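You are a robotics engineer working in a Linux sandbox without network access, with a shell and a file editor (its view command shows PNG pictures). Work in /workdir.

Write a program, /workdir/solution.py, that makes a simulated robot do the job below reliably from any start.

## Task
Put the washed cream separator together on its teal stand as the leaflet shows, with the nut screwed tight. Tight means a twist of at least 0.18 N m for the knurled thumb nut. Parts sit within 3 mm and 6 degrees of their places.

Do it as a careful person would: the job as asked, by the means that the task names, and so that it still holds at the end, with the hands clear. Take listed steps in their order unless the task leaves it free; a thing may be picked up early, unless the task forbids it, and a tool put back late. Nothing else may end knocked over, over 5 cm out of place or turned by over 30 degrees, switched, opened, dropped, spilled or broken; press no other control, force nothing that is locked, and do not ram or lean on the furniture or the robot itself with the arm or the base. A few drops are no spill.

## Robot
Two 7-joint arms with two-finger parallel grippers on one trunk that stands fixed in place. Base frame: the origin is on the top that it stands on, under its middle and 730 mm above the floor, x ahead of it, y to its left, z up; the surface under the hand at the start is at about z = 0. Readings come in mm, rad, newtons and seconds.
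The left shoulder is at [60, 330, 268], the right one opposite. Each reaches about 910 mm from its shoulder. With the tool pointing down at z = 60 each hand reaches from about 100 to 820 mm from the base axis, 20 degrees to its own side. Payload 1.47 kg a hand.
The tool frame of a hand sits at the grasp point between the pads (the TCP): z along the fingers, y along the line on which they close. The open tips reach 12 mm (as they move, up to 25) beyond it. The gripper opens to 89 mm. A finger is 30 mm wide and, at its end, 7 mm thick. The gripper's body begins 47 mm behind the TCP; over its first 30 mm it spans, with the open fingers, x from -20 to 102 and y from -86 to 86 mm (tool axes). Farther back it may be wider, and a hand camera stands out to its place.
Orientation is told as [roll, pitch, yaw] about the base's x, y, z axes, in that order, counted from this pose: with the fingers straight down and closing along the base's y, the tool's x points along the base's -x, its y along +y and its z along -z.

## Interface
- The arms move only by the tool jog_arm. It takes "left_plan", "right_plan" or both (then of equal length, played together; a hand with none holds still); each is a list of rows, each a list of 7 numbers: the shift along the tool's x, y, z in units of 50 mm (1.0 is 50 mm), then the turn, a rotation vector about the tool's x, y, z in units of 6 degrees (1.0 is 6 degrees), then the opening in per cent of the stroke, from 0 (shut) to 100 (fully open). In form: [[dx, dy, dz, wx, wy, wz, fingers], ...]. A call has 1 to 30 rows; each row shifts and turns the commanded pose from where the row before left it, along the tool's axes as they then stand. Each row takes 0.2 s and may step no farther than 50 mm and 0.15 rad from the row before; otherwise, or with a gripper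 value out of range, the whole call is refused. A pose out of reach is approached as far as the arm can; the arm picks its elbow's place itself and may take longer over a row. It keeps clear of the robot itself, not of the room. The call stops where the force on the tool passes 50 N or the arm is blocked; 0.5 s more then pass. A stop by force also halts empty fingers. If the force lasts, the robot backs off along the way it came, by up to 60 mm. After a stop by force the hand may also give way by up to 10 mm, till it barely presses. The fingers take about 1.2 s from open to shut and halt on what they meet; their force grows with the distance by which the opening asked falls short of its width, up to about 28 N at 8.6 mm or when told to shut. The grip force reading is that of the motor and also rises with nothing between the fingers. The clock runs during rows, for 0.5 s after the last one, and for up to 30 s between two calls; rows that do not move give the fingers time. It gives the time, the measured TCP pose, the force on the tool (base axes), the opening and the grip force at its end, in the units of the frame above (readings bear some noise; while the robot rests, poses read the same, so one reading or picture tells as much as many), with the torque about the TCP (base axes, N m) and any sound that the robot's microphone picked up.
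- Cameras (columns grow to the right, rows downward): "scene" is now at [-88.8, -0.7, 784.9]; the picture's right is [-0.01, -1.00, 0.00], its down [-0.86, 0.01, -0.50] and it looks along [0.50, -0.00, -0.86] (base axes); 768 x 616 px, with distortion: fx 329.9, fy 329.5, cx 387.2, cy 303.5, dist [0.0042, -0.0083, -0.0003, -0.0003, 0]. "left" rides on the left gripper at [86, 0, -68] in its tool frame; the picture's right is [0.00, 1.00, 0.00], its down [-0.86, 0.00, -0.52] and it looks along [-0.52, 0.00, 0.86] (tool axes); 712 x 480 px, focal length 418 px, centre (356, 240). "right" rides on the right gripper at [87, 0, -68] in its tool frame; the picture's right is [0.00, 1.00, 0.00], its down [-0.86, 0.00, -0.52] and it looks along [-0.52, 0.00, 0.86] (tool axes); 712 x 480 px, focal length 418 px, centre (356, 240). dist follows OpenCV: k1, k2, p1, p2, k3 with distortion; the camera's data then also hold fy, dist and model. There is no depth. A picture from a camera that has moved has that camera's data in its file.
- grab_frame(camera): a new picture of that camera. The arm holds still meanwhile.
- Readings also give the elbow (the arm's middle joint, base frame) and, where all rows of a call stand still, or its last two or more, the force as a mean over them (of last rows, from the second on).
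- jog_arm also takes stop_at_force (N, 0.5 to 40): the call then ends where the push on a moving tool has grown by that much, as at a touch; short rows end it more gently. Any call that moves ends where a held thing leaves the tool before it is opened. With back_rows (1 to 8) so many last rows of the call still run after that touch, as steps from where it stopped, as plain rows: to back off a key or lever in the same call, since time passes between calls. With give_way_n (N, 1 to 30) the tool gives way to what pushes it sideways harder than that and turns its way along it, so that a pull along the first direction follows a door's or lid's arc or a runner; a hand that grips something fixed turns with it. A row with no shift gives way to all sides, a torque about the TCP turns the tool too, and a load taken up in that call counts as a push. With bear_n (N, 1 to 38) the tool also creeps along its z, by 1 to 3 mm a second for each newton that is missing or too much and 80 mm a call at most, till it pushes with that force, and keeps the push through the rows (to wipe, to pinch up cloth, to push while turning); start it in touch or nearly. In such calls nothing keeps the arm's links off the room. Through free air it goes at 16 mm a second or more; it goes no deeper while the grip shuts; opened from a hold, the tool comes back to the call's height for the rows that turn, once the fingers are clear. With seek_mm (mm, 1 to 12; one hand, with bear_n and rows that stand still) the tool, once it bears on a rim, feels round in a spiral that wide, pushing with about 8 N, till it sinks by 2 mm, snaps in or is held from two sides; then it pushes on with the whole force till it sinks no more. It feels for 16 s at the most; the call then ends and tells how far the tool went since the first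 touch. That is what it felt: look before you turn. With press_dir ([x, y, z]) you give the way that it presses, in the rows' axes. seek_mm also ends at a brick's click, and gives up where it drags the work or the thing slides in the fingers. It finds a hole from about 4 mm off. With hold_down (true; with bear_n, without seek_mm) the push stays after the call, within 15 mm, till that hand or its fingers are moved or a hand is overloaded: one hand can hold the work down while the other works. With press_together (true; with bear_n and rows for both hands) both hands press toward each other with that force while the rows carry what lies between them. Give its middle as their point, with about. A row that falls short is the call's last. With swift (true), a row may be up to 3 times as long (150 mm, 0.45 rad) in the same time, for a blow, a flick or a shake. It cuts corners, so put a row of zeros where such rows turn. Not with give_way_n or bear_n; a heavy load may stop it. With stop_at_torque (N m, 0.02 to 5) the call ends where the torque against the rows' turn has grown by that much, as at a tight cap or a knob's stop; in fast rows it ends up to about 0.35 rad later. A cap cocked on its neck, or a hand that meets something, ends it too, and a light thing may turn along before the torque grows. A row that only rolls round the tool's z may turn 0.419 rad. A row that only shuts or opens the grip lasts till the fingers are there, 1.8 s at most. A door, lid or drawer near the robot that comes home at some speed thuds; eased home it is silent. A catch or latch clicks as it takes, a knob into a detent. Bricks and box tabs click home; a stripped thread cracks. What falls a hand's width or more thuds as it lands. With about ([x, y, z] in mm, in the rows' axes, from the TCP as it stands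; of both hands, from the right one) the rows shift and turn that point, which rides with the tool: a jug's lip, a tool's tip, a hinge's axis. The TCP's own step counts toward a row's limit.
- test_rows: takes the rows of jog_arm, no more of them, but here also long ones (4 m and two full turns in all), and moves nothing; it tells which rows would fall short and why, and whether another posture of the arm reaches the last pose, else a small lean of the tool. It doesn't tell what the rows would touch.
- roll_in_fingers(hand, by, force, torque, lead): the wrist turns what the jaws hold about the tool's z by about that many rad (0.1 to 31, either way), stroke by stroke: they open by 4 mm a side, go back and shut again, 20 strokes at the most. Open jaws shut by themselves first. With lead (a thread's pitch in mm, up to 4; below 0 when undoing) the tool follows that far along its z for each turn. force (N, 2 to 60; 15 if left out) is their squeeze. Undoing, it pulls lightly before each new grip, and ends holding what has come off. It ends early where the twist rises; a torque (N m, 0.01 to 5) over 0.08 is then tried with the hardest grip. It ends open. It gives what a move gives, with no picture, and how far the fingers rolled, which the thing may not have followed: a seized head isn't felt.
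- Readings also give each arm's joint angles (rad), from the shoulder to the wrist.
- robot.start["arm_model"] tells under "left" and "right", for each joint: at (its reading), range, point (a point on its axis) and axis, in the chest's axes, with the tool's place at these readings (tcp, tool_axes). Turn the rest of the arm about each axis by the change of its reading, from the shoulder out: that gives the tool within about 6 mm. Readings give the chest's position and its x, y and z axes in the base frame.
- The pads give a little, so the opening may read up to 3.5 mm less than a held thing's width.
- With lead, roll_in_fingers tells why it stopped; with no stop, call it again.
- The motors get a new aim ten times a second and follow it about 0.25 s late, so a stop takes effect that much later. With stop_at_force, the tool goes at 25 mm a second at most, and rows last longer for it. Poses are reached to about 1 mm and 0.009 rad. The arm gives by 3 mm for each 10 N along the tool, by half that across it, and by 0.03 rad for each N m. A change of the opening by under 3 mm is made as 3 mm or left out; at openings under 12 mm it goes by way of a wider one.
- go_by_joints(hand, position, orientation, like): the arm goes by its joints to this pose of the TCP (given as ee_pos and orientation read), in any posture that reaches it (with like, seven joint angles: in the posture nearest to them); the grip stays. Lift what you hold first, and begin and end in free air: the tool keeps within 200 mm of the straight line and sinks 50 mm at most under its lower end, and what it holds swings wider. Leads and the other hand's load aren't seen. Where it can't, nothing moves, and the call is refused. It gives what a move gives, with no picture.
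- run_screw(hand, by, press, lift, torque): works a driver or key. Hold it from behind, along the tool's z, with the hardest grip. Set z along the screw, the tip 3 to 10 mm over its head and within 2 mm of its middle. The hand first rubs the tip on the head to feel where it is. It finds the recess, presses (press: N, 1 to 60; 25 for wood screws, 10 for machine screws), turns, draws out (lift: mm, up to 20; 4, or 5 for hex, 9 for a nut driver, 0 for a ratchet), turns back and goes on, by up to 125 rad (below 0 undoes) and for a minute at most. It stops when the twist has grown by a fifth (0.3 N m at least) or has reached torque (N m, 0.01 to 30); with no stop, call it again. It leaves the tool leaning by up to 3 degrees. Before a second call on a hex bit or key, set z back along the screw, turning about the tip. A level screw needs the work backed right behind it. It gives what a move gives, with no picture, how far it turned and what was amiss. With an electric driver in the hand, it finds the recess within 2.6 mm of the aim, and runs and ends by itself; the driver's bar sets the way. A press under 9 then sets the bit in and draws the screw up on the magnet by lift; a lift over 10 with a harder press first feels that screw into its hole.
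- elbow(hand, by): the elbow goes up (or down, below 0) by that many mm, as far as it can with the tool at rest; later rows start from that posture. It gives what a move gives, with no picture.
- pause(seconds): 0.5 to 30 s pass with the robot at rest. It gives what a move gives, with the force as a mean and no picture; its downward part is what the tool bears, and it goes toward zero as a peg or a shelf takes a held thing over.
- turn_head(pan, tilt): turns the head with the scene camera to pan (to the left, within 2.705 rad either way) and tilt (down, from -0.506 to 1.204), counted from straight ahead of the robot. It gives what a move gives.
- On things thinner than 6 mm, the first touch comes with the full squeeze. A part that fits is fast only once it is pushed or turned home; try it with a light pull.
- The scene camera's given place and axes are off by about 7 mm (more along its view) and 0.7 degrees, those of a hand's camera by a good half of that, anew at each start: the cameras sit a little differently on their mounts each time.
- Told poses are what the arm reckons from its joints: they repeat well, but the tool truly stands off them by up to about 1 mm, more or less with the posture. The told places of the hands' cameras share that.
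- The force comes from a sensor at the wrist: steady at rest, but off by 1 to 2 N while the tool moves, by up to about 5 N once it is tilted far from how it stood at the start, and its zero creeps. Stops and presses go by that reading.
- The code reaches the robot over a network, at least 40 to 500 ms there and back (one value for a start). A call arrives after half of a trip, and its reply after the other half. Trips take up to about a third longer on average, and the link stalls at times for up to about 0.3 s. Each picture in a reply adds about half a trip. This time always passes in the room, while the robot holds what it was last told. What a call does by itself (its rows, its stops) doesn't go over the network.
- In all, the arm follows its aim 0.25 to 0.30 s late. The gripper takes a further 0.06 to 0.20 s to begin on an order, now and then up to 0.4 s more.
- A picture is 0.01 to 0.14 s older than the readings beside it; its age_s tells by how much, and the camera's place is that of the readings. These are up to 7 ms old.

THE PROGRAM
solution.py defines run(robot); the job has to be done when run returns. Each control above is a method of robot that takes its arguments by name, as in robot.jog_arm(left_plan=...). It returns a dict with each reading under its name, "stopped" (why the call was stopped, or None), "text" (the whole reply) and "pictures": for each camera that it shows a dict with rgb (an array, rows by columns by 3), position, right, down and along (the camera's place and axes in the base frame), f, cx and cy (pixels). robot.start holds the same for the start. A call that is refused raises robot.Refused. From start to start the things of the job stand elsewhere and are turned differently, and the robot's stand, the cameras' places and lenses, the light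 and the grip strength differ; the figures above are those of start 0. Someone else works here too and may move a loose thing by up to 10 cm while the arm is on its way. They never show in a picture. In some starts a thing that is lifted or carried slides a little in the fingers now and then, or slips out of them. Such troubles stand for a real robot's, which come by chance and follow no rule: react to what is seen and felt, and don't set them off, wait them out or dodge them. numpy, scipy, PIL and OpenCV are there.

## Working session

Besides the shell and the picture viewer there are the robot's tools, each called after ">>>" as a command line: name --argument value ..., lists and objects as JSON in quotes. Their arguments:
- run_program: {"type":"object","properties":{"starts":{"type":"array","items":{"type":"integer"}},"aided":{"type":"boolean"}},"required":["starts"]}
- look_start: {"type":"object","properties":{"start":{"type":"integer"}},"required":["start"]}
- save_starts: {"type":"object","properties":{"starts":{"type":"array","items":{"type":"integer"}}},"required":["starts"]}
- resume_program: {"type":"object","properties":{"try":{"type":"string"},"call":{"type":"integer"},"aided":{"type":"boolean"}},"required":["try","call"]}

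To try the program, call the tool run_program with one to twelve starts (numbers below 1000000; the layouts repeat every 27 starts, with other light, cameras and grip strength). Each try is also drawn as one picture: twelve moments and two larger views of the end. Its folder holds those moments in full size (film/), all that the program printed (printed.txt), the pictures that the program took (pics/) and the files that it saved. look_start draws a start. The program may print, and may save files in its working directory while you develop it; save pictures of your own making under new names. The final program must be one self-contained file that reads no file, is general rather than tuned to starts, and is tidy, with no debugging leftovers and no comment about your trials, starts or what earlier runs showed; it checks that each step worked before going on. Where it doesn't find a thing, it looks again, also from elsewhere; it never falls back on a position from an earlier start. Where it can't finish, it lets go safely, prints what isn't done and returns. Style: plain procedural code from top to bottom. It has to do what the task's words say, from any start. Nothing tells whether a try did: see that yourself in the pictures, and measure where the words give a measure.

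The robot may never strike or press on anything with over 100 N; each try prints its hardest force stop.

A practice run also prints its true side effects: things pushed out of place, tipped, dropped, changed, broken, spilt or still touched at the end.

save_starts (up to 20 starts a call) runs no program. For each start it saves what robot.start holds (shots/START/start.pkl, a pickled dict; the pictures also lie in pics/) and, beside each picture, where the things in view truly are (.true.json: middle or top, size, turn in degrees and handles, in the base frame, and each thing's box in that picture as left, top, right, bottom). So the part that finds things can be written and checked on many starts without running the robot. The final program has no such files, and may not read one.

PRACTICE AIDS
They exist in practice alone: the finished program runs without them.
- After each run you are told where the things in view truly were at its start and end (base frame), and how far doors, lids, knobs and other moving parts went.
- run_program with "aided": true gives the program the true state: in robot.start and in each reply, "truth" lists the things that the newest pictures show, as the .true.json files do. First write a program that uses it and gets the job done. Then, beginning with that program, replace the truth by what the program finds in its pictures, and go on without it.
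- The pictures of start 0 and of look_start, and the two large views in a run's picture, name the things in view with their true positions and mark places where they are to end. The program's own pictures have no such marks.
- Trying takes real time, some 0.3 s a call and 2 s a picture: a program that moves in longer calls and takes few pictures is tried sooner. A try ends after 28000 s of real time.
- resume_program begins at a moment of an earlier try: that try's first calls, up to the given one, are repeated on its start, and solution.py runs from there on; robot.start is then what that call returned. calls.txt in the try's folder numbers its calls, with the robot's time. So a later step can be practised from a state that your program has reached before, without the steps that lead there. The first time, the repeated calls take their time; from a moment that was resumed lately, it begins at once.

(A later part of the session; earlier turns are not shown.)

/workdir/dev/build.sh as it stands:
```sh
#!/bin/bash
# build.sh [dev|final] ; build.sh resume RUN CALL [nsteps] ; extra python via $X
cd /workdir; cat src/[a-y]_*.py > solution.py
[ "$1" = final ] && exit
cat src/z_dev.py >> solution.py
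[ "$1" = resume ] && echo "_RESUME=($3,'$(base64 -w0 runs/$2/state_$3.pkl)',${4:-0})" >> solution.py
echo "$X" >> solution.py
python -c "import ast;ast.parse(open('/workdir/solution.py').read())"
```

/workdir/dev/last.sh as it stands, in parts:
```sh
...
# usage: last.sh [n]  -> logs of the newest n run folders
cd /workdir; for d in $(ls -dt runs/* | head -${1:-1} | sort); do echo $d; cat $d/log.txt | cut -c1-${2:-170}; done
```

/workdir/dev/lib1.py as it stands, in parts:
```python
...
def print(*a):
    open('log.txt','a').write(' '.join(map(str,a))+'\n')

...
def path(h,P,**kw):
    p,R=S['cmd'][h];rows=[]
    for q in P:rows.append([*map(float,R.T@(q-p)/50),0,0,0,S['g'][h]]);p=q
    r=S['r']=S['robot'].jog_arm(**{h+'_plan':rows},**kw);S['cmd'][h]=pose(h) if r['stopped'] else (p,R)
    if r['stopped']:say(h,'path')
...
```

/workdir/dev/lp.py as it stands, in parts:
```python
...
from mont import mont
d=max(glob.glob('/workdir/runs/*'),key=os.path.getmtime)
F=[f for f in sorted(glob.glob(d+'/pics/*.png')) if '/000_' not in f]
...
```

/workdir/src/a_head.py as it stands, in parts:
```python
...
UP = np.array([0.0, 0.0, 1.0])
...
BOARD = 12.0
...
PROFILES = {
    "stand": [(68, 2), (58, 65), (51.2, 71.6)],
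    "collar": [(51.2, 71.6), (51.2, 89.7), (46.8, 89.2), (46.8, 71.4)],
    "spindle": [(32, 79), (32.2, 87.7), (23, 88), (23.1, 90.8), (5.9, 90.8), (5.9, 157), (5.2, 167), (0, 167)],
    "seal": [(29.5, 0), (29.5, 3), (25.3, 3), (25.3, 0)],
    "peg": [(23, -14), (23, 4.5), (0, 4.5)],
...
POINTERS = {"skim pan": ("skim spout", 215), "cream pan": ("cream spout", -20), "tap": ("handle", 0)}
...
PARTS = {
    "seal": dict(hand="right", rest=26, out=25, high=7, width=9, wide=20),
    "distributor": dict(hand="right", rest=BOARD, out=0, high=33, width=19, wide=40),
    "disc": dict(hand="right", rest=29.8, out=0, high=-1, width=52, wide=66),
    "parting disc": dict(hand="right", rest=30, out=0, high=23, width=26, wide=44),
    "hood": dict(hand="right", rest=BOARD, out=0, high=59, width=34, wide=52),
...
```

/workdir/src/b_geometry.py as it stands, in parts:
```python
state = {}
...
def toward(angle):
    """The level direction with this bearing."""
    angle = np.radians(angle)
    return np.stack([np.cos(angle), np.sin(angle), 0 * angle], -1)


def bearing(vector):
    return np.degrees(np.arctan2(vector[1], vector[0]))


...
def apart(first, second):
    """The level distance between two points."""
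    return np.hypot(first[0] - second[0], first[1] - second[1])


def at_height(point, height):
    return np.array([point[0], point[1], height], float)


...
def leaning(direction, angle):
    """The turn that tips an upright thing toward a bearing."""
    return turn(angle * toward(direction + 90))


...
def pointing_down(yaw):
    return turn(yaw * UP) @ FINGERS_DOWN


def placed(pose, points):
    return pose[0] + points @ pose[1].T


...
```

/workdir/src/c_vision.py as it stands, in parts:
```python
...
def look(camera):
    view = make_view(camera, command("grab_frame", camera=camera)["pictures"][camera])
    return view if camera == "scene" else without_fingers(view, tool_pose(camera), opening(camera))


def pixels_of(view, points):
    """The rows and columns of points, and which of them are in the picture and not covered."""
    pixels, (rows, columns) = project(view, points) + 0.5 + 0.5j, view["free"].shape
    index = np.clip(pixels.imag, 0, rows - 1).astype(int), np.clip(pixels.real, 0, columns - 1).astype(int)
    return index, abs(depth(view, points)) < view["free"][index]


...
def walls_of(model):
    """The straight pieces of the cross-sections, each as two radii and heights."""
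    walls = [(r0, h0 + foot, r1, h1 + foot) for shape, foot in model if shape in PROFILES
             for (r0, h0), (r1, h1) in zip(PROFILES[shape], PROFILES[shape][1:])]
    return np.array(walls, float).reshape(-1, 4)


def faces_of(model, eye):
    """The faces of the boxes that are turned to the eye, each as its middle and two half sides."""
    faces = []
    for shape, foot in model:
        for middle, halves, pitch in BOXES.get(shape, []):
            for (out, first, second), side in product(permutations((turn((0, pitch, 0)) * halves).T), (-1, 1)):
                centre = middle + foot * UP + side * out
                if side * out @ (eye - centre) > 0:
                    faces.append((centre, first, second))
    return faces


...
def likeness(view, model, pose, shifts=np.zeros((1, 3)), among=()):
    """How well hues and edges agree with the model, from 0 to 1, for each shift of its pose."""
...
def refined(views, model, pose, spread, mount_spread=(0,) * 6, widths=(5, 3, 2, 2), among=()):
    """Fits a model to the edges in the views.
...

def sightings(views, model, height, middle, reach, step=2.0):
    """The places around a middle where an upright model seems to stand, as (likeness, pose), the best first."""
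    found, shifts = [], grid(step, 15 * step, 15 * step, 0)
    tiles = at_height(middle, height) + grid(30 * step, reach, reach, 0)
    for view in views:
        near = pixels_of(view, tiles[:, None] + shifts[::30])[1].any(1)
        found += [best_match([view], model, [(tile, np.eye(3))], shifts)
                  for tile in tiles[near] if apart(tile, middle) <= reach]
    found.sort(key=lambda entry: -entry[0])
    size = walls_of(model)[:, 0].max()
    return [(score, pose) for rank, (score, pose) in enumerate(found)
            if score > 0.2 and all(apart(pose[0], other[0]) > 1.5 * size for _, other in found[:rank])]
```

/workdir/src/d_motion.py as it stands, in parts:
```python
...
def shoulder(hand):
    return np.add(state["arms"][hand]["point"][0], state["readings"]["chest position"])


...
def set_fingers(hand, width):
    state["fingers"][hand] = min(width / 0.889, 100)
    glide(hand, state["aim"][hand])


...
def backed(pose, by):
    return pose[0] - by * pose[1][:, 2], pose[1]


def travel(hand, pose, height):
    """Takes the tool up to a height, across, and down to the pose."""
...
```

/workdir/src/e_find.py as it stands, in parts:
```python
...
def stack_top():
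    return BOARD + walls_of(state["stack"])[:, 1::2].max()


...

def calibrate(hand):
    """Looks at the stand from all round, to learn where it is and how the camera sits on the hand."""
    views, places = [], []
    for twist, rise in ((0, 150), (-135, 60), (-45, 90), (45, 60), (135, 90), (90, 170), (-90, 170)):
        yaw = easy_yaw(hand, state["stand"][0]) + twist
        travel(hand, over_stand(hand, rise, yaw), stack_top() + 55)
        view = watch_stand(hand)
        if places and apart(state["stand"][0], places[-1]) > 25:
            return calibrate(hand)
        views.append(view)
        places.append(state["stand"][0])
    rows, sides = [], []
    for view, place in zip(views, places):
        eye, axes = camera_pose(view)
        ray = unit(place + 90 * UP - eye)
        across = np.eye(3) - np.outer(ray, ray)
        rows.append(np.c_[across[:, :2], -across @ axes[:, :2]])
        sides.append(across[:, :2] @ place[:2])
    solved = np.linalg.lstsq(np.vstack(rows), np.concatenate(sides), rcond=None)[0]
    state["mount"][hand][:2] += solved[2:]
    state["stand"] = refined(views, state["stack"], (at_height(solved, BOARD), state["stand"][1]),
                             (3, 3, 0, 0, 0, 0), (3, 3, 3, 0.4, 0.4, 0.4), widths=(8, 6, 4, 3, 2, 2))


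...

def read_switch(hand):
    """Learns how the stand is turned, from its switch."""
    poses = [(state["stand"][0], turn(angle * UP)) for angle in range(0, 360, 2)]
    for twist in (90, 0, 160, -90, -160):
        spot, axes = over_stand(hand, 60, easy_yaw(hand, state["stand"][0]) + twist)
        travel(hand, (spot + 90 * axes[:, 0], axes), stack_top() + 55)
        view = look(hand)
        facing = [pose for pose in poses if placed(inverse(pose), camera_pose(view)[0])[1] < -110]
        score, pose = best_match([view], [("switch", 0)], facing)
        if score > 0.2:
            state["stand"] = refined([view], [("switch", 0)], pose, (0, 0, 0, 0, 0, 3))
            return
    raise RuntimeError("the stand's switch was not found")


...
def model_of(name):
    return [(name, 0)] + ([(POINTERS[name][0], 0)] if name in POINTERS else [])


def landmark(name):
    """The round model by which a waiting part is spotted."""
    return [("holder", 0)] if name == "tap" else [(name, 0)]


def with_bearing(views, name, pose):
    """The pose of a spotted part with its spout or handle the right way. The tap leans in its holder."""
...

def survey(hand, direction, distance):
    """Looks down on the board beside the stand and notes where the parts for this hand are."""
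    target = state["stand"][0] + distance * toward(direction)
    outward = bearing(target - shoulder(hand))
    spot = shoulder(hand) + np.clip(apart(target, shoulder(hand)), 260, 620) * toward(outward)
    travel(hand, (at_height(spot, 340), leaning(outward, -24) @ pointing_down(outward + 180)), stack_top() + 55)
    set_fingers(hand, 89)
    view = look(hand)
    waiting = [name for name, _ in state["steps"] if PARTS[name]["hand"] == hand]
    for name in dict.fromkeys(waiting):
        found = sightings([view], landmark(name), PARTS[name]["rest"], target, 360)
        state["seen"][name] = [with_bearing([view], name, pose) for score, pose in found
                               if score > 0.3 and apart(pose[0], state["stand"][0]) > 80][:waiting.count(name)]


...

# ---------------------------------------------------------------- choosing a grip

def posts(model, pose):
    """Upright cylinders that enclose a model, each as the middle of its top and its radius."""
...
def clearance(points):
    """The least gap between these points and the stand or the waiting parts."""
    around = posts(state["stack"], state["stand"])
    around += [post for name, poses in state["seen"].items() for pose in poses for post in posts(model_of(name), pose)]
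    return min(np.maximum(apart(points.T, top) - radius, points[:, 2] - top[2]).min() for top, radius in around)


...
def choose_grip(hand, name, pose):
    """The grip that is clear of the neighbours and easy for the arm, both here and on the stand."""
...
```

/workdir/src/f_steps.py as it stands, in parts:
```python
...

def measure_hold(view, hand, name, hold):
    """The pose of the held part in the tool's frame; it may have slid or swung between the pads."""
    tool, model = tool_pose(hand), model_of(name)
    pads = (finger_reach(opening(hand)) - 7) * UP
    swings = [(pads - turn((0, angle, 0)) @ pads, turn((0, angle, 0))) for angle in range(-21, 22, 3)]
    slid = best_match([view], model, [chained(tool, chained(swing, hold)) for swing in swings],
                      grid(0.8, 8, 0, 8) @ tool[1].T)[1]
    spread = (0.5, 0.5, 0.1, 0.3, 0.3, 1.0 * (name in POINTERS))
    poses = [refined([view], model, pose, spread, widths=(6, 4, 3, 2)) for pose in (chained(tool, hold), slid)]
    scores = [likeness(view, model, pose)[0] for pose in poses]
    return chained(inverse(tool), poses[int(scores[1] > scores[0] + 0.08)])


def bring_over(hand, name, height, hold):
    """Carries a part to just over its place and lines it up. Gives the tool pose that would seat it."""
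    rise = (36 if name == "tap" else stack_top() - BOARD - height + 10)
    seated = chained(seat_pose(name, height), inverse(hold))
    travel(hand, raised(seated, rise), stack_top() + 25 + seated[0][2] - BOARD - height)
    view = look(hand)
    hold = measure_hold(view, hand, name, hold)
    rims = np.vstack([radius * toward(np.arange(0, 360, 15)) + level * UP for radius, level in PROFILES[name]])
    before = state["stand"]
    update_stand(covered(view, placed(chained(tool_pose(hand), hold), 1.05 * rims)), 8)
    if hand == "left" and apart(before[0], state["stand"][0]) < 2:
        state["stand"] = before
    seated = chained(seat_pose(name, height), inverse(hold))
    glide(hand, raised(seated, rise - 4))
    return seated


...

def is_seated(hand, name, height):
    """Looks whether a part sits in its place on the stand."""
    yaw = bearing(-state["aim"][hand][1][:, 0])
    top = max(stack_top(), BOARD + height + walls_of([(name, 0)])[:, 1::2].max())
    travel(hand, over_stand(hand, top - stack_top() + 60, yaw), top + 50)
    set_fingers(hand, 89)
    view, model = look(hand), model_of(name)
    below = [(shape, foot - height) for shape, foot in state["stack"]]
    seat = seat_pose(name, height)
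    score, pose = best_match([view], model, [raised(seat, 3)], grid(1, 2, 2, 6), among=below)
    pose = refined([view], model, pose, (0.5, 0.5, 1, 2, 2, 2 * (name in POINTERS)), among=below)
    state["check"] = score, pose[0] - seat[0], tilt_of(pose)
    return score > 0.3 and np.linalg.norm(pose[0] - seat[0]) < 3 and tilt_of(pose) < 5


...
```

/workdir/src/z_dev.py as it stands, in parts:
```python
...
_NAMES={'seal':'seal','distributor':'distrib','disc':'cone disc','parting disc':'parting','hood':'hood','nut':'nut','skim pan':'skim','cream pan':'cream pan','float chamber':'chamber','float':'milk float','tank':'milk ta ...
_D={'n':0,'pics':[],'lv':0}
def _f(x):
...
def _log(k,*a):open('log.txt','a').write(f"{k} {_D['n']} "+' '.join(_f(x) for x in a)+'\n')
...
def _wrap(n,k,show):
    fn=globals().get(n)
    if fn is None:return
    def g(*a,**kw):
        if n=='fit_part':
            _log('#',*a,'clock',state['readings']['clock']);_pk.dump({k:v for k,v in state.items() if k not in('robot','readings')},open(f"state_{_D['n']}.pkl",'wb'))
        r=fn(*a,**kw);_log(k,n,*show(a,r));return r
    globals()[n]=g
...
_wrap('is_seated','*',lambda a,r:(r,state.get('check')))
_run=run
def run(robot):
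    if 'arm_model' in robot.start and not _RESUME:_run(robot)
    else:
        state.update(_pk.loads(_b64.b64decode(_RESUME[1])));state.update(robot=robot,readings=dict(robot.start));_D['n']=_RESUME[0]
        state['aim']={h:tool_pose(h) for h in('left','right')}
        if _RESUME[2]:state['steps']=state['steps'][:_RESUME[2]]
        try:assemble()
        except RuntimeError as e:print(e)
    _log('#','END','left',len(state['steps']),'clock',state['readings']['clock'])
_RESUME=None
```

```bash
cd /workdir; python - <<'E'
import re
s=open('src/e_find.py').read()
a=s.index('def survey(');b=s.index('# ---------------------------------------------------------------- choosing')
s=s[:a]+'''def identify(views, middle, reach, step):
    """The parts that wait around a middle, as (name, pose). Where several would fit, the most alike is taken."""
    waiting, found, parts = [name for name, _ in state["steps"]], [], []
    for name in set(waiting):
        model = landmark(name)
        for rest in {PARTS[name]["rest"], BOARD}:
            for _, pose in sightings(views, model, rest, middle, reach, step)[:waiting.count(name) + 3]:
                showing = [view for view in views if pixels_of(view, placed(pose, rims(model)))[1].mean() > 0.6]
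                if showing and apart(pose[0], state["stand"][0]) > 60 + radius_of(model):
                    fits = [refined([view], model, pose, (1, 1, 0, 0, 0, 0), widths=(3, 2)) for view in showing]
                    scores = [likeness(view, model, fit)[0] for view, fit in zip(showing, fits)]
                    found.append((np.mean(sorted(scores)[-2:]), name, fits[np.argmax(scores)]))
    state["scores"] = []
    for score, name, pose in sorted(found, key=lambda entry: -entry[0]):
        alone = all(apart(pose[0], place[0]) > radius_of(landmark(name)) + radius_of(landmark(other)) - 8
                    for other, place in parts)
        if score > 0.4 and alone and name in waiting:
            waiting.remove(name)
            parts.append((name, with_bearing(views, name, pose)))
            state["scores"].append(score)
    return parts


def lookout(hand, direction):
    """Takes a picture straight down on the board beside the stand."""
    target = state["stand"][0] + 290 * toward(direction)
    outward = bearing(target - shoulder(hand))
    spot = shoulder(hand) + np.clip(apart(target, shoulder(hand)), 280, 660) * toward(outward)
    travel(hand, (at_height(spot, 340), leaning(outward, -24) @ pointing_down(outward + 180)), stack_top() + 55)
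    set_fingers(hand, 89)
    return look(hand)


def close_look(hand, name, guess):
    """Measures a part from just over it. Gives None if it is not there."""
    travel(hand, backed(choose_grip(hand, name, guess), 110 if hand == "left" else 75), stack_top() + 45)
    view = look(hand)
    for found, pose in identify([view], guess[0], 0, 1.2):
        if found == name:
            spread = (1, 1, 0, 2, 2, 4) if name == "tap" else (1, 1, 0, 0, 0, 3 * (name in POINTERS))
            return refined([view], model_of(name), pose, spread)
    return None


def locate(hand, name):
    """The pose of the next such part, with the hand over it."""
    for directions in ((), *LOOKOUTS[hand]):
        if directions:
            state["seen"] = identify([lookout(hand, way) for way in directions], state["stand"][0], 600, 2.5)
        while name in (names := [other for other, _ in state["seen"]]):
            pose = close_look(hand, name, state["seen"].pop(names.index(name))[1])
            if pose:
                return pose
    raise RuntimeError(f"the {name} was not found")


'''+s[b:]
s=s.replace('''[post for name, poses in state["seen"].items() for pose in poses for post in posts(model_of(name), pose)]''','''[post for name, pose in state["seen"] for post in posts(model_of(name), pose)]''')
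open('src/e_find.py','w').write(s)
s=open('src/c_vision.py').read()
s=s.replace('''def faces_of(''','''def radius_of(model):
    return walls_of(model)[:, ::2].max()


def rims(model):
    """Points on all circles of a model."""
    return np.vstack([radius * toward(np.arange(0, 360, 15)) + height * UP
                      for radius, height in walls_of(model).reshape(-1, 2)])


def faces_of(''').replace('''    size = walls_of(model)[:, 0].max()
''','''    found, size = [entry for entry in found if entry[0] > 0.2], radius_of(model)
''').replace("if score > 0.2 and all(apart","if all(apart").replace("reach, step=2.0)","reach, step)")
open('src/c_vision.py','w').write(s)
s=open('src/f_steps.py').read()
s=s.replace('''    rims = np.vstack([radius * toward(np.arange(0, 360, 15)) + level * UP for radius, level in PROFILES[name]])
''','').replace("1.05 * rims)","1.05 * rims([(name, 0)]))").replace("seen={}","seen=[]")
open('src/f_steps.py','w').write(s)
open('src/a_head.py','a').write('''# The bearings from the stand in which each hand looks for parts, round after round.
LOOKOUTS = {"right": [(-55, -25, 15), (-70, -40, -10, 30, 70), (-55, -25, 15)],
            "left": [(75, 115, 150), (40, 95, 135, 175), (75, 115, 150)]}
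''')
s=open('src/z_dev.py').read()
s=re.sub(r"_wrap\('sightings'.*\n","_wrap('identify','v',lambda a,r:[f'{n[:5]}:{s:.2f}@{p[0][0]:.0f},{p[0][1]:.0f},{p[0][2]:.0f}' for (n,p),s in zip(r,state['scores'])])\n",s)
open('src/z_dev.py','w').write(s)
E
dev/build.sh; cat > dev/sum.py <<'E'
# compact per-step summary of the newest runs: sum.py n [filter]
import sys,glob,os,re
a=sys.argv[1] if len(sys.argv)>1 else '1'
D=sorted(glob.glob('/workdir/runs/*'))[-int(a):] if a.isdigit() and a[0]!='0' and int(a)<30 else sorted(sum([glob.glob(f'/workdir/runs/{x}*') for x in a.split(',')],[]))
flt=sys.argv[2] if len(sys.argv)>2 else ''
for d in D:
    out=[''];print('>>',os.path.basename(d))
    for l in open(d+'/log.txt'):
        k,n,r=l.rstrip().split(' ',2)
        if k=='#':out.append(f"{n} {r.split(' clock')[0] if 'END' not in r else r}:")
        elif k=='!':out[-1]+=f' !{n}['+re.sub(r' w .*?\]','',r)[:150]+']'
        elif k=='t':out[-1]+=' t'+r.split()[3]
        elif k=='=':tr=r.split(' stand')[0]
        elif k=='v':out[-1]+=' v'+(r.split(':')[1][:4] if r.count(':')==1 else str(r.count(':')))
        elif k=='s' and 'False' in r:out[-1]+=' !nostand'
        elif k=='*':
            w=r.split()
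            if w[0]=='measure_hold':out[-1]+=' h'+' '.join(w[1:5]+w[6:])
            elif w[0]=='is_seated':out[-1]+=(' OK ' if w[1]=='True' else ' !BAD ')+' '.join(w[2:])+' T'+tr.split(' ',1)[-1].replace(', ',',') if 'tr' in dir() else (' OK ' if w[1]=='True' else ' !BAD ')+' '.join(w[2:])
            elif 'None' in r:out[-1]+=f' !{w[0]}'
            elif w[0] in('calibrate','read_switch'):out[-1]+=' '+r
        elif k=='x':out[-1]+=' '+r
    for o in out:
        if o and re.search(flt,o):print(' ',o)
E
```

```text
(no output)
```

>>> run_program --starts '[0]' --aided true

```text
start 0: the program ran to its end; ended at 1102 s after 492 calls; force stops 0; side effects: none; picture: runs/034_start0/film.png
truly, at the start (base frame, mm): separator stand middle [419.0, -65.0, 96.0], turned 137.0 degrees; rubber bowl seal middle [631.0, -57.0, 28.0], turned 137.0 degrees; milk distributor middle [695.0, -117.0, 35.0], turned 137.0 degrees; cone disc middle [760.0, -177.0, 36.0], turned 137.0 degrees; cone disc middle [824.0, -237.0, 36.0], turned 137.0 degrees; cone disc middle [559.0, -134.0, 36.0], turned 137.0 degrees; cone disc middle [624.0, -194.0, 36.0], turned 137.0 degrees; cone disc middle [688.0, -254.0, 36.0], turned 137.0 degrees; cone disc middle [488.0, -211.0, 36.0], turned 137.0 degrees; cone disc middle [552.0, -271.0, 36.0], turned 137.0 degrees; cone disc middle [617.0, -331.0, 36.0], turned 137.0 degrees; brass parting disc middle [681.0, -391.0, 44.0], turned 137.0 degrees; bowl hood middle [753.0, -314.0, 45.0], turned 137.0 degrees; skim milk pan middle [246.0, 21.0, 41.0], turned -43.0 degrees; cream pan middle [358.0, 122.0, 30.0], turned -23.0 degrees; float chamber middle [236.0, 311.0, 32.0], turned 137.0 degrees
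truly, at the end (base frame, mm): separator stand middle [419.0, -65.0, 96.0], turned 137.0 degrees; skim milk pan middle [449.0, -69.0, 125.0], turned -9.0 degrees; cream pan middle [406.0, -38.0, 166.0], turned 116.0 degrees; float chamber middle [419.0, -64.0, 198.0], turned 138.0 degrees; milk tank middle [419.0, -65.0, 253.0], turned 138.0 degrees; tank stopper middle [326.0, 239.0, 58.0], turned -133.0 degrees; separator leaflet middle [385.0, -478.0, 133.0], turned 147.0 degrees
Stopped: the tap could not be put on. Not put on: tap.
```

```bash
cd /workdir; python dev/sum.py; grep "^v" runs/034*/log.txt | awk 'NF>5'
```

```text
>> 034_start0
   calibrate [-0.17, 1.62, 1.94, -0.08, -0.55, -0.11] <418.7 -64.4 12.0 t0.0 y0.0> v14 v0.81 t37.6 t124.9 OK [0.80 [-0.79, 0.27, 0.8] 1.20] T[418,-64,102] z[100,103] t0 y-168 v0.58 h<-0.9 -0.2 50.7 t2.6 0.62 t153.6 OK [0.64 [1.15, 0.62, 1.22] 0.35] T[420,-64,126] z[103,149] t0 y137 v0.79 h<0.1 -0.1 14.0 t0.0 0.70 OK [0.72 [0.92, 0.19, 2.02] 0.16] T[419,-65,115] z[108,122] t0 y137 v0.78 h<-0.1 -0.1 14.2 t0.1 0.68 OK [0.76 [0.33, 0.17, -0.5] 0.80] T[420,-64,118] z[111,125] t0 y137 v0.82 h<-0.2 -0.3 14.1 t12.9 0.67 OK [0.77 [1.01, -0.14, 1.25] 0.76] T[420,-65,121] z[114,128] t0 y138 v0.70 h<0.2 0.0 13.0 t0.4 0.73 t137.2 !BAD [0.75 [2.02, 0.51, 2.84] 0.50] T[420,-64,124] z[117,131] t0 y139 v0.73 h<-0.3 -0.2 13.7 t0.1 0.65 t140.1 OK [0.74 [0.89, 0.3, 0.61] 0.90] T[420,-64,127] z[120,134] t0 y139 v0.73 h<-0.3 -0.1 14.0 t0.1 0.67 t143.1 !BAD [0.63 [1.99, 0.96, 3.67] 0.32] T[420,-64,129] z[122,137] t0 y138 v0.67 h<0.4 -0.2 14.4 t0.1 0.65 t146.0 OK [0.60 [-0.09, 0.12, 0.51] 0.44] T[419,-64,132] z[125,140] t0 y137 v0 !close_look v6 v0.81 h<0.8 0.1 14.7 t25.0 0.64 t150.2 !240[jog_ <413.9 -66.8 149.9 t25.0 y-170.6> bear_n seek_mm the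 right tool went since the first touch: [0.5, -1.8, -0.1] stopped in row 3 (right hand): it s] t150.0 OK [0.62 [1.9, -0.32, 1.39] 0.43] T[421,-65,135] z[128,143] t0 y138 v0.71 h<-0.3 0.2 40.0 t0.1 0.74 t172.4 OK [0.74 [0.02, 0.15, 0.49] 0.22] T[419,-65,146] z[131,161] t1 y137 v0.65 h<-7.9 -0.1 75.8 t7.4 0.61 t178.9 OK [0.71 [-0.33, 0.24, -0.35] 0.26] T[419,-64,136] z[103,168] t0 y137 v0.57 h<0.9 -0.0 28.4 t0.1 0.64 t206.5 t204.9 t201.9 t196.9 t194.9 OK [0.70 [0.11, -0.97, -1.46] 1.19] T[419,-65,96] z[12,179] t0 y137 calibrate [2.87, -0.45, -0.73, -0.29, 0.16, 0.11] <418.5 -64.7 12.0 t0.0 y0.0> read_switch <418.5 -64.7 12.0 t0.0 y136.8> v6 v0.69 h<-0.2 -47.7 74.4 t0.2 0.60 t170.3 OK [0.64 [0.26, -0.05, -0.57] 0.32] T[449,-69,125] z[96,154] t0 y-9 v0.80 h<0.6 -47.6 47.8 t0.2 0.63 t195.6 OK [0.74 [-0.08, -0.49, -0.35] 0.39] T[406,-38,166] z[148,184] t0 y116 v0.87 h<0.2 47.2 50.6 t0.2 0.63 t228.2 OK [0.83 [0.11, 0.74, -0.46] 0.41] T[419,-64,198] z[178,218] t0 y138 v0.66 h<0.3 0.1 26.6 t0.3 0.47 t213.7 OK [0.68 [0.63, -0.32, 1.06] 0.78] T[419,-65,96] z[12,179] t0 y137 v0.65 h<-0.9 -66.3 91.1 t2.9 0.57 !nostand t299.7 OK [0.60 [0.61, -0.57, -0.06] 0.07] T[419,-65,96] z[12,179] t0 y137 !435[REFUSED go_by_joints it found no way there; nothing moved [589.58 -143.52 338.30]] !436[jog_ <518.5 -110.6 343.7 t0.8 y168.0> left hand out of reach, approached as far as the arm can: row 5 (row 5: the arm is stretched; short by 8.0 mm an] !437[jog_ <518.2 -110.6 343.5 t0.8 y168.0> left hand out of reach, approached as far as the arm can: row 1 (row 1: the arm is stretched; short by 39.0 mm a] v0.53 !439[jog_ <553.6 -120.0 254.4 t3.9 y174.6> left hand out of reach, approached as far as the arm can: row 11 (row 11: the arm is stretched; short by 10.0 mm] !443[jog_ <580.4 -132.7 122.6 t7.0 y-179.5>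 left hand out of reach, approached as far as the arm can: row 2 (row 2: the arm is stretched; short by 6.0 mm a] !pick !444[jog_ <579.3 -132.1 131.5 t6.9 y-179.5> left hand out of reach, approached as far as the arm can: row 1 (row 1: the arm is stretched; short by 28.0 mm ] v0.47 !459[REFUSED go_by_joints it found no way there; nothing moved [587.77 -138.25 338.30]] !460[jog_ <517.6 -102.6 338.2 t3.2 y170.5> left hand out of reach, approached as far as the arm can: row 14 (row 14: the arm is stretched; short by 21.0 mm] !461[jog_ <517.4 -102.6 337.9 t3.2 y171.0> left hand out of reach, approached as far as the arm can: row 1 (row 1: the arm is stretched; short by 39.0 mm a] v0.56 !463[jog_ <570.4 -127.6 204.0 t4.4 y178.2> left hand out of reach, approached as far as the arm can: row 16 (row 16: the arm is stretched; short by 10.0 mm] !pick !467[jog_ <578.2 -133.9 168.1 t4.6 y179.7> left hand out of reach, approached as far as the arm can: row 1 (row 1: the arm is stretched; short by 21.0 mm a] v0.51 !482[REFUSED go_by_joints it found no way there; nothing moved [589.36 -143.45 338.30]] !483[jog_ <514.7 -105.5 337.4 t3.2 y169.8> left hand out of reach, approached as far as the arm can: row 14 (row 14: the arm is stretched; short by 25.0 mm] !484[jog_ <515.5 -105.5 337.9 t3.1 y170.3> left hand out of reach, approached as far as the arm can: row 1 (row 1: the arm is stretched; short by 41.0 mm a] v0.59 !pick !490[jog_ <577.0 -134.3 179.1 t3.9 y179.1> left hand out of reach, approached as far as the arm can: row 1 (row 1: the arm is stretched; short by 9.0 mm an]
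  492 END left 1 clock 1102.30:
v 29 identify disc:0.89@559,-133,30 disc:0.87@624,-193,30 disc:0.85@760,-177,30 disc:0.82@488,-210,30 disc:0.74@552,-270,30 disc:0.73@688,-254,30 float:0.71@481,112,12 hood:0.71@752,-314,12 parti:0.68@680,-391,30 disc:0.66@616,-330,30 seal:0.58@630,-57,26 nut:0.57@550,33,12 distr:0.57@695,-117,12 disc:0.44@361,231,30
v 226 identify hood:0.71@752,-314,12 parti:0.70@680,-390,30 float:0.69@481,112,12 disc:0.67@823,-237,30 nut:0.58@550,33,12 tap:0.47@614,-333,12
v 338 identify float:0.87@235,310,12 cream:0.83@329,135,12 skim :0.77@222,40,12 float:0.69@480,110,12 tank:0.67@124,168,12 tap:0.54@559,-144,12
```

```bash
cd /workdir; ls runs | tail -2; ls -l --time-style=full-iso solution.py runs/034_start0/log.txt runs/034_start0/film.png | awk '{print $7,$9}'; ls -l --time-style=full-iso runs/034_start0/pics/*.png | awk '{print $7,$9}' | sed -n '4p;20p;40p;60p;$p'; ls runs/034_start0/pics/*.png | wc -l; tail -1 runs/034_start0/calls.txt
```

```text
033_start0
034_start0
00:00:00.000000000 runs/034_start0/film.png
10:55:00.565680133 runs/034_start0/log.txt
10:14:17.793925151 solution.py
00:00:00.000000000 runs/034_start0/pics/008_scene.png
00:00:00.000000000 runs/034_start0/pics/081_right.png
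00:00:00.000000000 runs/034_start0/pics/229_right.png
00:00:00.000000000 runs/034_start0/pics/361_left.png
00:00:00.000000000 runs/034_start0/pics/537_left.png
94
489 1102.3 s go_by_joints
```

View /workdir/runs/034_start0/film.png

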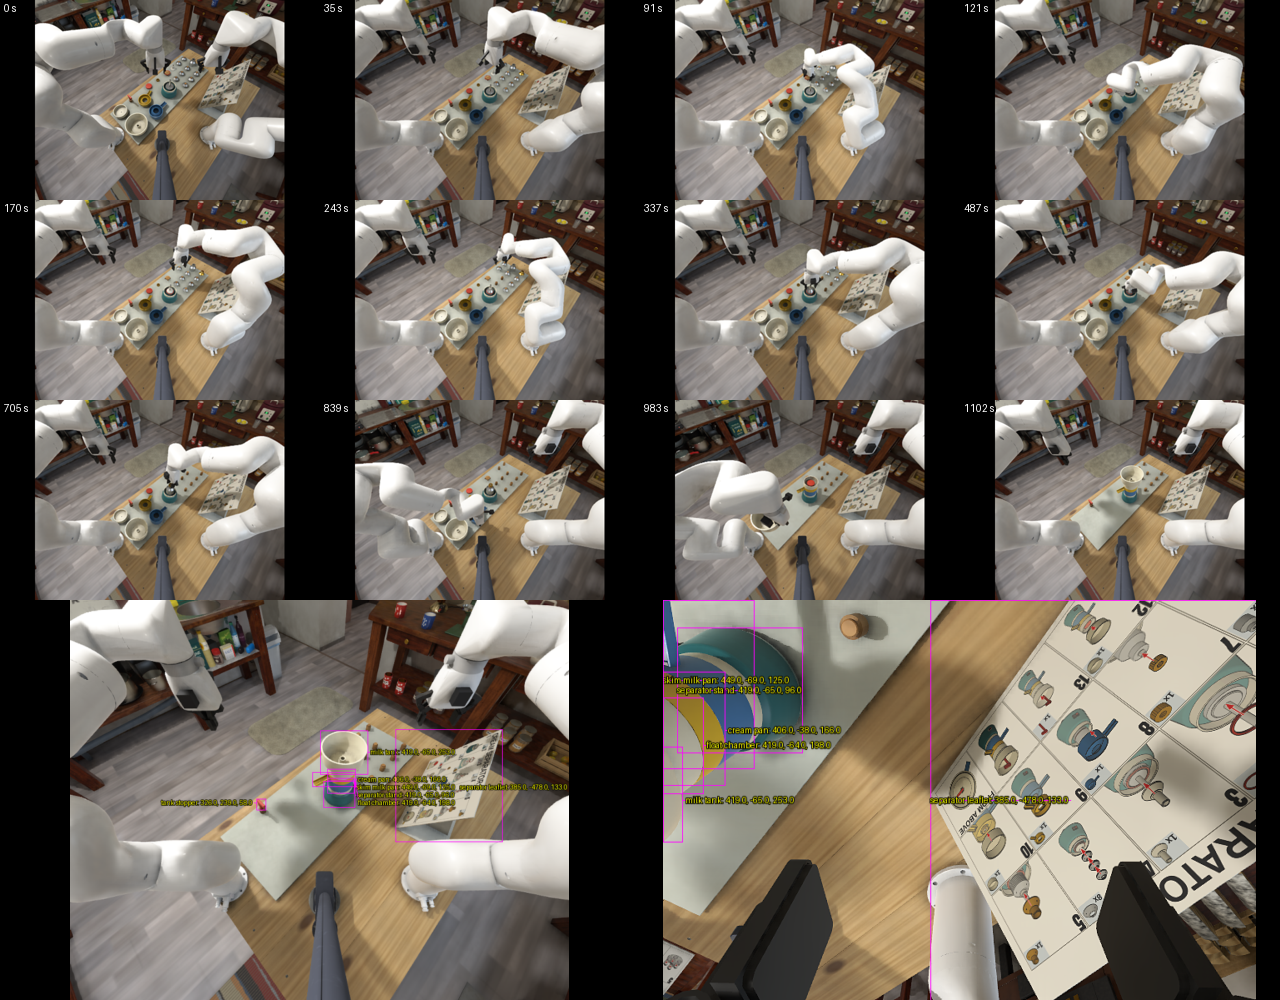

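```bash
cd /workdir; python - <<'E'
s=open('src/z_dev.py').read()
s=s.replace("_log('#',*a,'clock',state['readings']['clock'])","_log('#',*a,'clock',state['readings']['clock'],'wall',round(_tm.time()-_D['t0']),'cpu',round(_tm.process_time()))")
s=s.replace("_D={'n':0,","_D={'t0':_tm.time(),'n':0,").replace("_run=run\n","_wrap('fit_part','d',lambda a,r:())\n_run=run\n")
s=s.replace("len(state['steps']),'clock',state['readings']['clock'])","len(state['steps']),'clock',state['readings']['clock'],'wall',round(_tm.time()-_D['t0']),'cpu',round(_tm.process_time()))")
open('src/z_dev.py','w').write(s)
s=open('dev/sum.py').read()
s=s.replace("[:150]","[:110]").replace("print(' ',o)","print(' ',o[:int(os.environ.get('W',420))])")
open('dev/sum.py','w').write(s)
E
X='
_fp=fit_part
def fit_part(name,height):
    if name!="disc":return _fp(name,height)
    park("right");calibrate("left");read_switch("left");[lookout("left",w) for w in LOOKOUTS["left"][0]]
    raise RuntimeError("test")
def print(*a):pass
' dev/build.sh
```

```text
(no output)
```

>>> run_program --starts '[1,2,26,9,15,20]' --aided true

```text
start 1: the program ran to its end; ended at 215 s after 110 calls; force stops 0; side effects: none; picture: runs/035_start1/film.png
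truly, at the start (base frame, mm): separator stand middle [424.0, -71.0, 96.0], turned 135.0 degrees; rubber bowl seal middle [636.0, -70.0, 28.0], turned 135.0 degrees; milk distributor middle [699.0, -133.0, 35.0], turned 135.0 degrees; cone disc middle [761.0, -195.0, 36.0], turned 135.0 degrees; cone disc middle [823.0, -257.0, 36.0], turned 135.0 degrees; cone disc middle [562.0, -145.0, 36.0], turned 135.0 degrees; cone disc middle [624.0, -207.0, 36.0], turned 135.0 degrees; cone disc middle [687.0, -269.0, 36.0], turned 135.0 degrees; cone disc middle [488.0, -219.0, 36.0], turned 135.0 degrees; cone disc middle [550.0, -281.0, 36.0], turned 135.0 degrees; cone disc middle [612.0, -343.0, 36.0], turned 135.0 degrees; brass parting disc middle [675.0, -406.0, 44.0], turned 135.0 degrees; bowl hood middle [749.0, -331.0, 45.0], turned 135.0 degrees; skim milk pan middle [255.0, 21.0, 41.0], turned -45.0 degrees; cream pan middle [370.0, 118.0, 30.0], turned -25.0 degrees; float chamber middle [254.0, 311.0, 32.0], turned 135.0 degrees
truly, at the end (base frame, mm): separator stand middle [424.0, -71.0, 96.0], turned 135.0 degrees; rubber bowl seal middle [424.0, -70.0, 102.0], turned -159.0 degrees; milk distributor middle [424.0, -71.0, 126.0], turned 135.0 degrees; cone disc middle [761.0, -195.0, 36.0], turned 135.0 degrees; cone disc middle [823.0, -257.0, 36.0], turned 135.0 degrees; cone disc middle [562.0, -145.0, 36.0], turned 135.0 degrees; cone disc middle [624.0, -207.0, 36.0], turned 135.0 degrees; cone disc middle [687.0, -269.0, 36.0], turned 135.0 degrees; cone disc middle [488.0, -219.0, 36.0], turned 135.0 degrees; cone disc middle [550.0, -281.0, 36.0], turned 135.0 degrees; cone disc middle [612.0, -343.0, 36.0], turned 135.0 degrees; brass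 parting disc middle [675.0, -406.0, 44.0], turned 135.0 degrees; bowl hood middle [749.0, -331.0, 45.0], turned 135.0 degrees; skim milk pan middle [255.0, 21.0, 41.0], turned -45.0 degrees; cream pan middle [370.0, 118.0, 30.0], turned -25.0 degrees; float chamber middle [254.0, 311.0, 32.0], turned 135.0 degrees

start 2: the program ran to its end; ended at 218 s after 110 calls; force stops 0; side effects: none; picture: runs/035_start2/film.png
truly, at the start (base frame, mm): separator stand middle [440.0, -87.0, 96.0], turned 132.0 degrees; rubber bowl seal middle [652.0, -96.0, 28.0], turned 132.0 degrees; milk distributor middle [711.0, -161.0, 35.0], turned 132.0 degrees; cone disc middle [771.0, -226.0, 36.0], turned 132.0 degrees; cone disc middle [830.0, -291.0, 36.0], turned 132.0 degrees; cone disc middle [574.0, -167.0, 36.0], turned 132.0 degrees; cone disc middle [634.0, -232.0, 36.0], turned 132.0 degrees; cone disc middle [693.0, -297.0, 36.0], turned 132.0 degrees; cone disc middle [497.0, -238.0, 36.0], turned 132.0 degrees; cone disc middle [556.0, -303.0, 36.0], turned 132.0 degrees; cone disc middle [616.0, -368.0, 36.0], turned 132.0 degrees; brass parting disc middle [675.0, -433.0, 44.0], turned 132.0 degrees; bowl hood middle [753.0, -362.0, 45.0], turned 132.0 degrees; skim milk pan middle [275.0, 12.0, 41.0], turned -48.0 degrees; cream pan middle [395.0, 104.0, 30.0], turned -28.0 degrees; float chamber middle [287.0, 302.0, 32.0], turned 132.0 degrees
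truly, at the end (base frame, mm): separator stand middle [440.0, -87.0, 96.0], turned 132.0 degrees; rubber bowl seal middle [441.0, -87.0, 102.0], turned -168.0 degrees; milk distributor middle [440.0, -87.0, 126.0], turned 132.0 degrees; cone disc middle [771.0, -226.0, 36.0], turned 132.0 degrees; cone disc middle [830.0, -291.0, 36.0], turned 132.0 degrees; cone disc middle [574.0, -167.0, 36.0], turned 132.0 degrees; cone disc middle [634.0, -232.0, 36.0], turned 132.0 degrees; cone disc middle [693.0, -297.0, 36.0], turned 132.0 degrees; cone disc middle [497.0, -238.0, 36.0], turned 132.0 degrees; cone disc middle [556.0, -303.0, 36.0], turned 132.0 degrees; cone disc middle [616.0, -368.0, 36.0], turned 132.0 degrees; brass parting disc middle [675.0, -433.0, 44.0], turned 132.0 degrees; bowl hood middle [753.0, -362.0, 45.0], turned 132.0 degrees; skim milk pan middle [275.0, 12.0, 41.0], turned -48.0 degrees; cream pan middle [395.0, 104.0, 30.0], turned -28.0 degrees; float chamber middle [287.0, 302.0, 32.0], turned 132.0 degrees

start 26: the program ran to its end; ended at 255 s after 109 calls; force stops 0; side effects: none; picture: runs/035_start26/film.png
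truly, at the start (base frame, mm): separator stand middle [434.0, -61.0, 96.0], turned 134.0 degrees; rubber bowl seal middle [646.0, -66.0, 28.0], turned 134.0 degrees; milk distributor middle [707.0, -130.0, 35.0], turned 134.0 degrees; cone disc middle [768.0, -193.0, 36.0], turned 134.0 degrees; cone disc middle [829.0, -257.0, 36.0], turned 134.0 degrees; cone disc middle [570.0, -139.0, 36.0], turned 134.0 degrees; cone disc middle [631.0, -202.0, 36.0], turned 134.0 degrees; cone disc middle [692.0, -266.0, 36.0], turned 134.0 degrees; cone disc middle [494.0, -211.0, 36.0], turned 134.0 degrees; cone disc middle [555.0, -275.0, 36.0], turned 134.0 degrees; cone disc middle [616.0, -339.0, 36.0], turned 134.0 degrees; brass parting disc middle [677.0, -402.0, 44.0], turned 134.0 degrees; bowl hood middle [753.0, -330.0, 45.0], turned 134.0 degrees; skim milk pan middle [267.0, 34.0, 41.0], turned -46.0 degrees; cream pan middle [385.0, 129.0, 30.0], turned -26.0 degrees; float chamber middle [273.0, 324.0, 32.0], turned 134.0 degrees
truly, at the end (base frame, mm): separator stand middle [434.0, -61.0, 96.0], turned 134.0 degrees; rubber bowl seal middle [434.0, -61.0, 102.0], turned -159.0 degrees; milk distributor middle [435.0, -61.0, 126.0], turned 133.0 degrees; cone disc middle [768.0, -193.0, 36.0], turned 134.0 degrees; cone disc middle [829.0, -257.0, 36.0], turned 134.0 degrees; cone disc middle [570.0, -139.0, 36.0], turned 134.0 degrees; cone disc middle [631.0, -202.0, 36.0], turned 134.0 degrees; cone disc middle [692.0, -266.0, 36.0], turned 134.0 degrees; cone disc middle [494.0, -211.0, 36.0], turned 134.0 degrees; cone disc middle [555.0, -275.0, 36.0], turned 134.0 degrees; cone disc middle [616.0, -339.0, 36.0], turned 134.0 degrees; brass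 parting disc middle [677.0, -402.0, 44.0], turned 134.0 degrees; bowl hood middle [753.0, -330.0, 45.0], turned 134.0 degrees; skim milk pan middle [267.0, 34.0, 41.0], turned -46.0 degrees; cream pan middle [385.0, 129.0, 30.0], turned -26.0 degrees; float chamber middle [273.0, 324.0, 32.0], turned 134.0 degrees

start 9: the program ran to its end; ended at 240 s after 112 calls; force stops 0; side effects: none; picture: runs/035_start9/film.png
truly, at the start (base frame, mm): separator stand middle [444.0, -75.0, 96.0], turned 136.0 degrees; rubber bowl seal middle [656.0, -72.0, 28.0], turned 136.0 degrees; milk distributor middle [719.0, -133.0, 35.0], turned 136.0 degrees; cone disc middle [782.0, -194.0, 36.0], turned 136.0 degrees; cone disc middle [846.0, -256.0, 36.0], turned 136.0 degrees; cone disc middle [583.0, -147.0, 36.0], turned 136.0 degrees; cone disc middle [646.0, -208.0, 36.0], turned 136.0 degrees; cone disc middle [709.0, -270.0, 36.0], turned 136.0 degrees; cone disc middle [510.0, -222.0, 36.0], turned 136.0 degrees; cone disc middle [573.0, -284.0, 36.0], turned 136.0 degrees; cone disc middle [636.0, -345.0, 36.0], turned 136.0 degrees; brass parting disc middle [699.0, -406.0, 44.0], turned 136.0 degrees; bowl hood middle [772.0, -331.0, 45.0], turned 136.0 degrees; skim milk pan middle [273.0, 14.0, 41.0], turned -44.0 degrees; cream pan middle [387.0, 113.0, 30.0], turned -24.0 degrees; float chamber middle [269.0, 304.0, 32.0], turned 136.0 degrees
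truly, at the end (base frame, mm): separator stand middle [444.0, -75.0, 96.0], turned 136.0 degrees; rubber bowl seal middle [444.0, -74.0, 102.0], turned -161.0 degrees; milk distributor middle [444.0, -75.0, 126.0], turned 135.0 degrees; cone disc middle [782.0, -194.0, 36.0], turned 136.0 degrees; cone disc middle [846.0, -256.0, 36.0], turned 136.0 degrees; cone disc middle [583.0, -147.0, 36.0], turned 136.0 degrees; cone disc middle [646.0, -208.0, 36.0], turned 136.0 degrees; cone disc middle [709.0, -270.0, 36.0], turned 136.0 degrees; cone disc middle [510.0, -222.0, 36.0], turned 136.0 degrees; cone disc middle [573.0, -284.0, 36.0], turned 136.0 degrees; cone disc middle [636.0, -345.0, 36.0], turned 136.0 degrees; brass parting disc middle [699.0, -406.0, 44.0], turned 136.0 degrees; bowl hood middle [772.0, -331.0, 45.0], turned 136.0 degrees; skim milk pan middle [273.0, 14.0, 41.0], turned -44.0 degrees; cream pan middle [387.0, 113.0, 30.0], turned -24.0 degrees; float chamber middle [269.0, 304.0, 32.0], turned 136.0 degrees

start 15: the program ran to its end; ended at 201 s after 109 calls; force stops 0; side effects: none; picture: runs/035_start15/film.png
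truly, at the start (base frame, mm): separator stand middle [466.0, -107.0, 96.0], turned 136.0 degrees; rubber bowl seal middle [678.0, -102.0, 28.0], turned 136.0 degrees; milk distributor middle [742.0, -163.0, 35.0], turned 136.0 degrees; cone disc middle [805.0, -224.0, 36.0], turned 136.0 degrees; cone disc middle [869.0, -285.0, 36.0], turned 136.0 degrees; cone disc middle [605.0, -178.0, 36.0], turned 136.0 degrees; cone disc middle [669.0, -239.0, 36.0], turned 136.0 degrees; cone disc middle [733.0, -300.0, 36.0], turned 136.0 degrees; cone disc middle [533.0, -254.0, 36.0], turned 136.0 degrees; cone disc middle [596.0, -315.0, 36.0], turned 136.0 degrees; cone disc middle [660.0, -376.0, 36.0], turned 136.0 degrees; brass parting disc middle [724.0, -436.0, 44.0], turned 136.0 degrees; bowl hood middle [796.0, -361.0, 45.0], turned 136.0 degrees; skim milk pan middle [294.0, -19.0, 41.0], turned -44.0 degrees; cream pan middle [408.0, 81.0, 30.0], turned -24.0 degrees; float chamber middle [288.0, 271.0, 32.0], turned 136.0 degrees
truly, at the end (base frame, mm): separator stand middle [466.0, -107.0, 96.0], turned 136.0 degrees; rubber bowl seal middle [466.0, -106.0, 102.0], turned -172.0 degrees; milk distributor middle [466.0, -107.0, 126.0], turned 136.0 degrees; cone disc middle [805.0, -224.0, 36.0], turned 136.0 degrees; cone disc middle [869.0, -285.0, 36.0], turned 136.0 degrees; cone disc middle [605.0, -178.0, 36.0], turned 136.0 degrees; cone disc middle [669.0, -239.0, 36.0], turned 136.0 degrees; cone disc middle [733.0, -300.0, 36.0], turned 136.0 degrees; cone disc middle [533.0, -254.0, 36.0], turned 136.0 degrees; cone disc middle [596.0, -315.0, 36.0], turned 136.0 degrees; cone disc middle [660.0, -376.0, 36.0], turned 136.0 degrees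; brass parting disc middle [724.0, -436.0, 44.0], turned 136.0 degrees; bowl hood middle [796.0, -361.0, 45.0], turned 136.0 degrees; skim milk pan middle [294.0, -19.0, 41.0], turned -44.0 degrees; cream pan middle [408.0, 81.0, 30.0], turned -24.0 degrees; float chamber middle [288.0, 271.0, 32.0], turned 136.0 degrees

start 20: the program ran to its end; ended at 252 s after 108 calls; force stops 0; side effects: none; picture: runs/035_start20/film.png
truly, at the start (base frame, mm): separator stand middle [432.0, -80.0, 96.0], turned 137.0 degrees; rubber bowl seal middle [644.0, -73.0, 28.0], turned 137.0 degrees; milk distributor middle [709.0, -133.0, 35.0], turned 137.0 degrees; cone disc middle [773.0, -193.0, 36.0], turned 137.0 degrees; cone disc middle [837.0, -253.0, 36.0], turned 137.0 degrees; cone disc middle [573.0, -150.0, 36.0], turned 137.0 degrees; cone disc middle [637.0, -210.0, 36.0], turned 137.0 degrees; cone disc middle [701.0, -270.0, 36.0], turned 137.0 degrees; cone disc middle [501.0, -227.0, 36.0], turned 137.0 degrees; cone disc middle [565.0, -287.0, 36.0], turned 137.0 degrees; cone disc middle [630.0, -347.0, 36.0], turned 137.0 degrees; brass parting disc middle [694.0, -407.0, 44.0], turned 137.0 degrees; bowl hood middle [766.0, -330.0, 45.0], turned 137.0 degrees; skim milk pan middle [260.0, 6.0, 41.0], turned -43.0 degrees; cream pan middle [372.0, 107.0, 30.0], turned -23.0 degrees; float chamber middle [250.0, 296.0, 32.0], turned 137.0 degrees
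truly, at the end (base frame, mm): separator stand middle [432.0, -80.0, 96.0], turned 137.0 degrees; rubber bowl seal middle [432.0, -80.0, 102.0], turned -165.0 degrees; milk distributor middle [433.0, -80.0, 126.0], turned 137.0 degrees; cone disc middle [773.0, -193.0, 36.0], turned 137.0 degrees; cone disc middle [837.0, -253.0, 36.0], turned 137.0 degrees; cone disc middle [573.0, -150.0, 36.0], turned 137.0 degrees; cone disc middle [637.0, -210.0, 36.0], turned 137.0 degrees; cone disc middle [701.0, -270.0, 36.0], turned 137.0 degrees; cone disc middle [501.0, -227.0, 36.0], turned 137.0 degrees; cone disc middle [565.0, -287.0, 36.0], turned 137.0 degrees; cone disc middle [630.0, -347.0, 36.0], turned 137.0 degrees; brass parting disc middle [694.0, -407.0, 44.0], turned 137.0 degrees; bowl hood middle [766.0, -330.0, 45.0], turned 137.0 degrees; skim milk pan middle [260.0, 6.0, 41.0], turned -43.0 degrees; cream pan middle [372.0, 107.0, 30.0], turned -23.0 degrees; float chamber middle [250.0, 296.0, 32.0], turned 137.0 degrees
```

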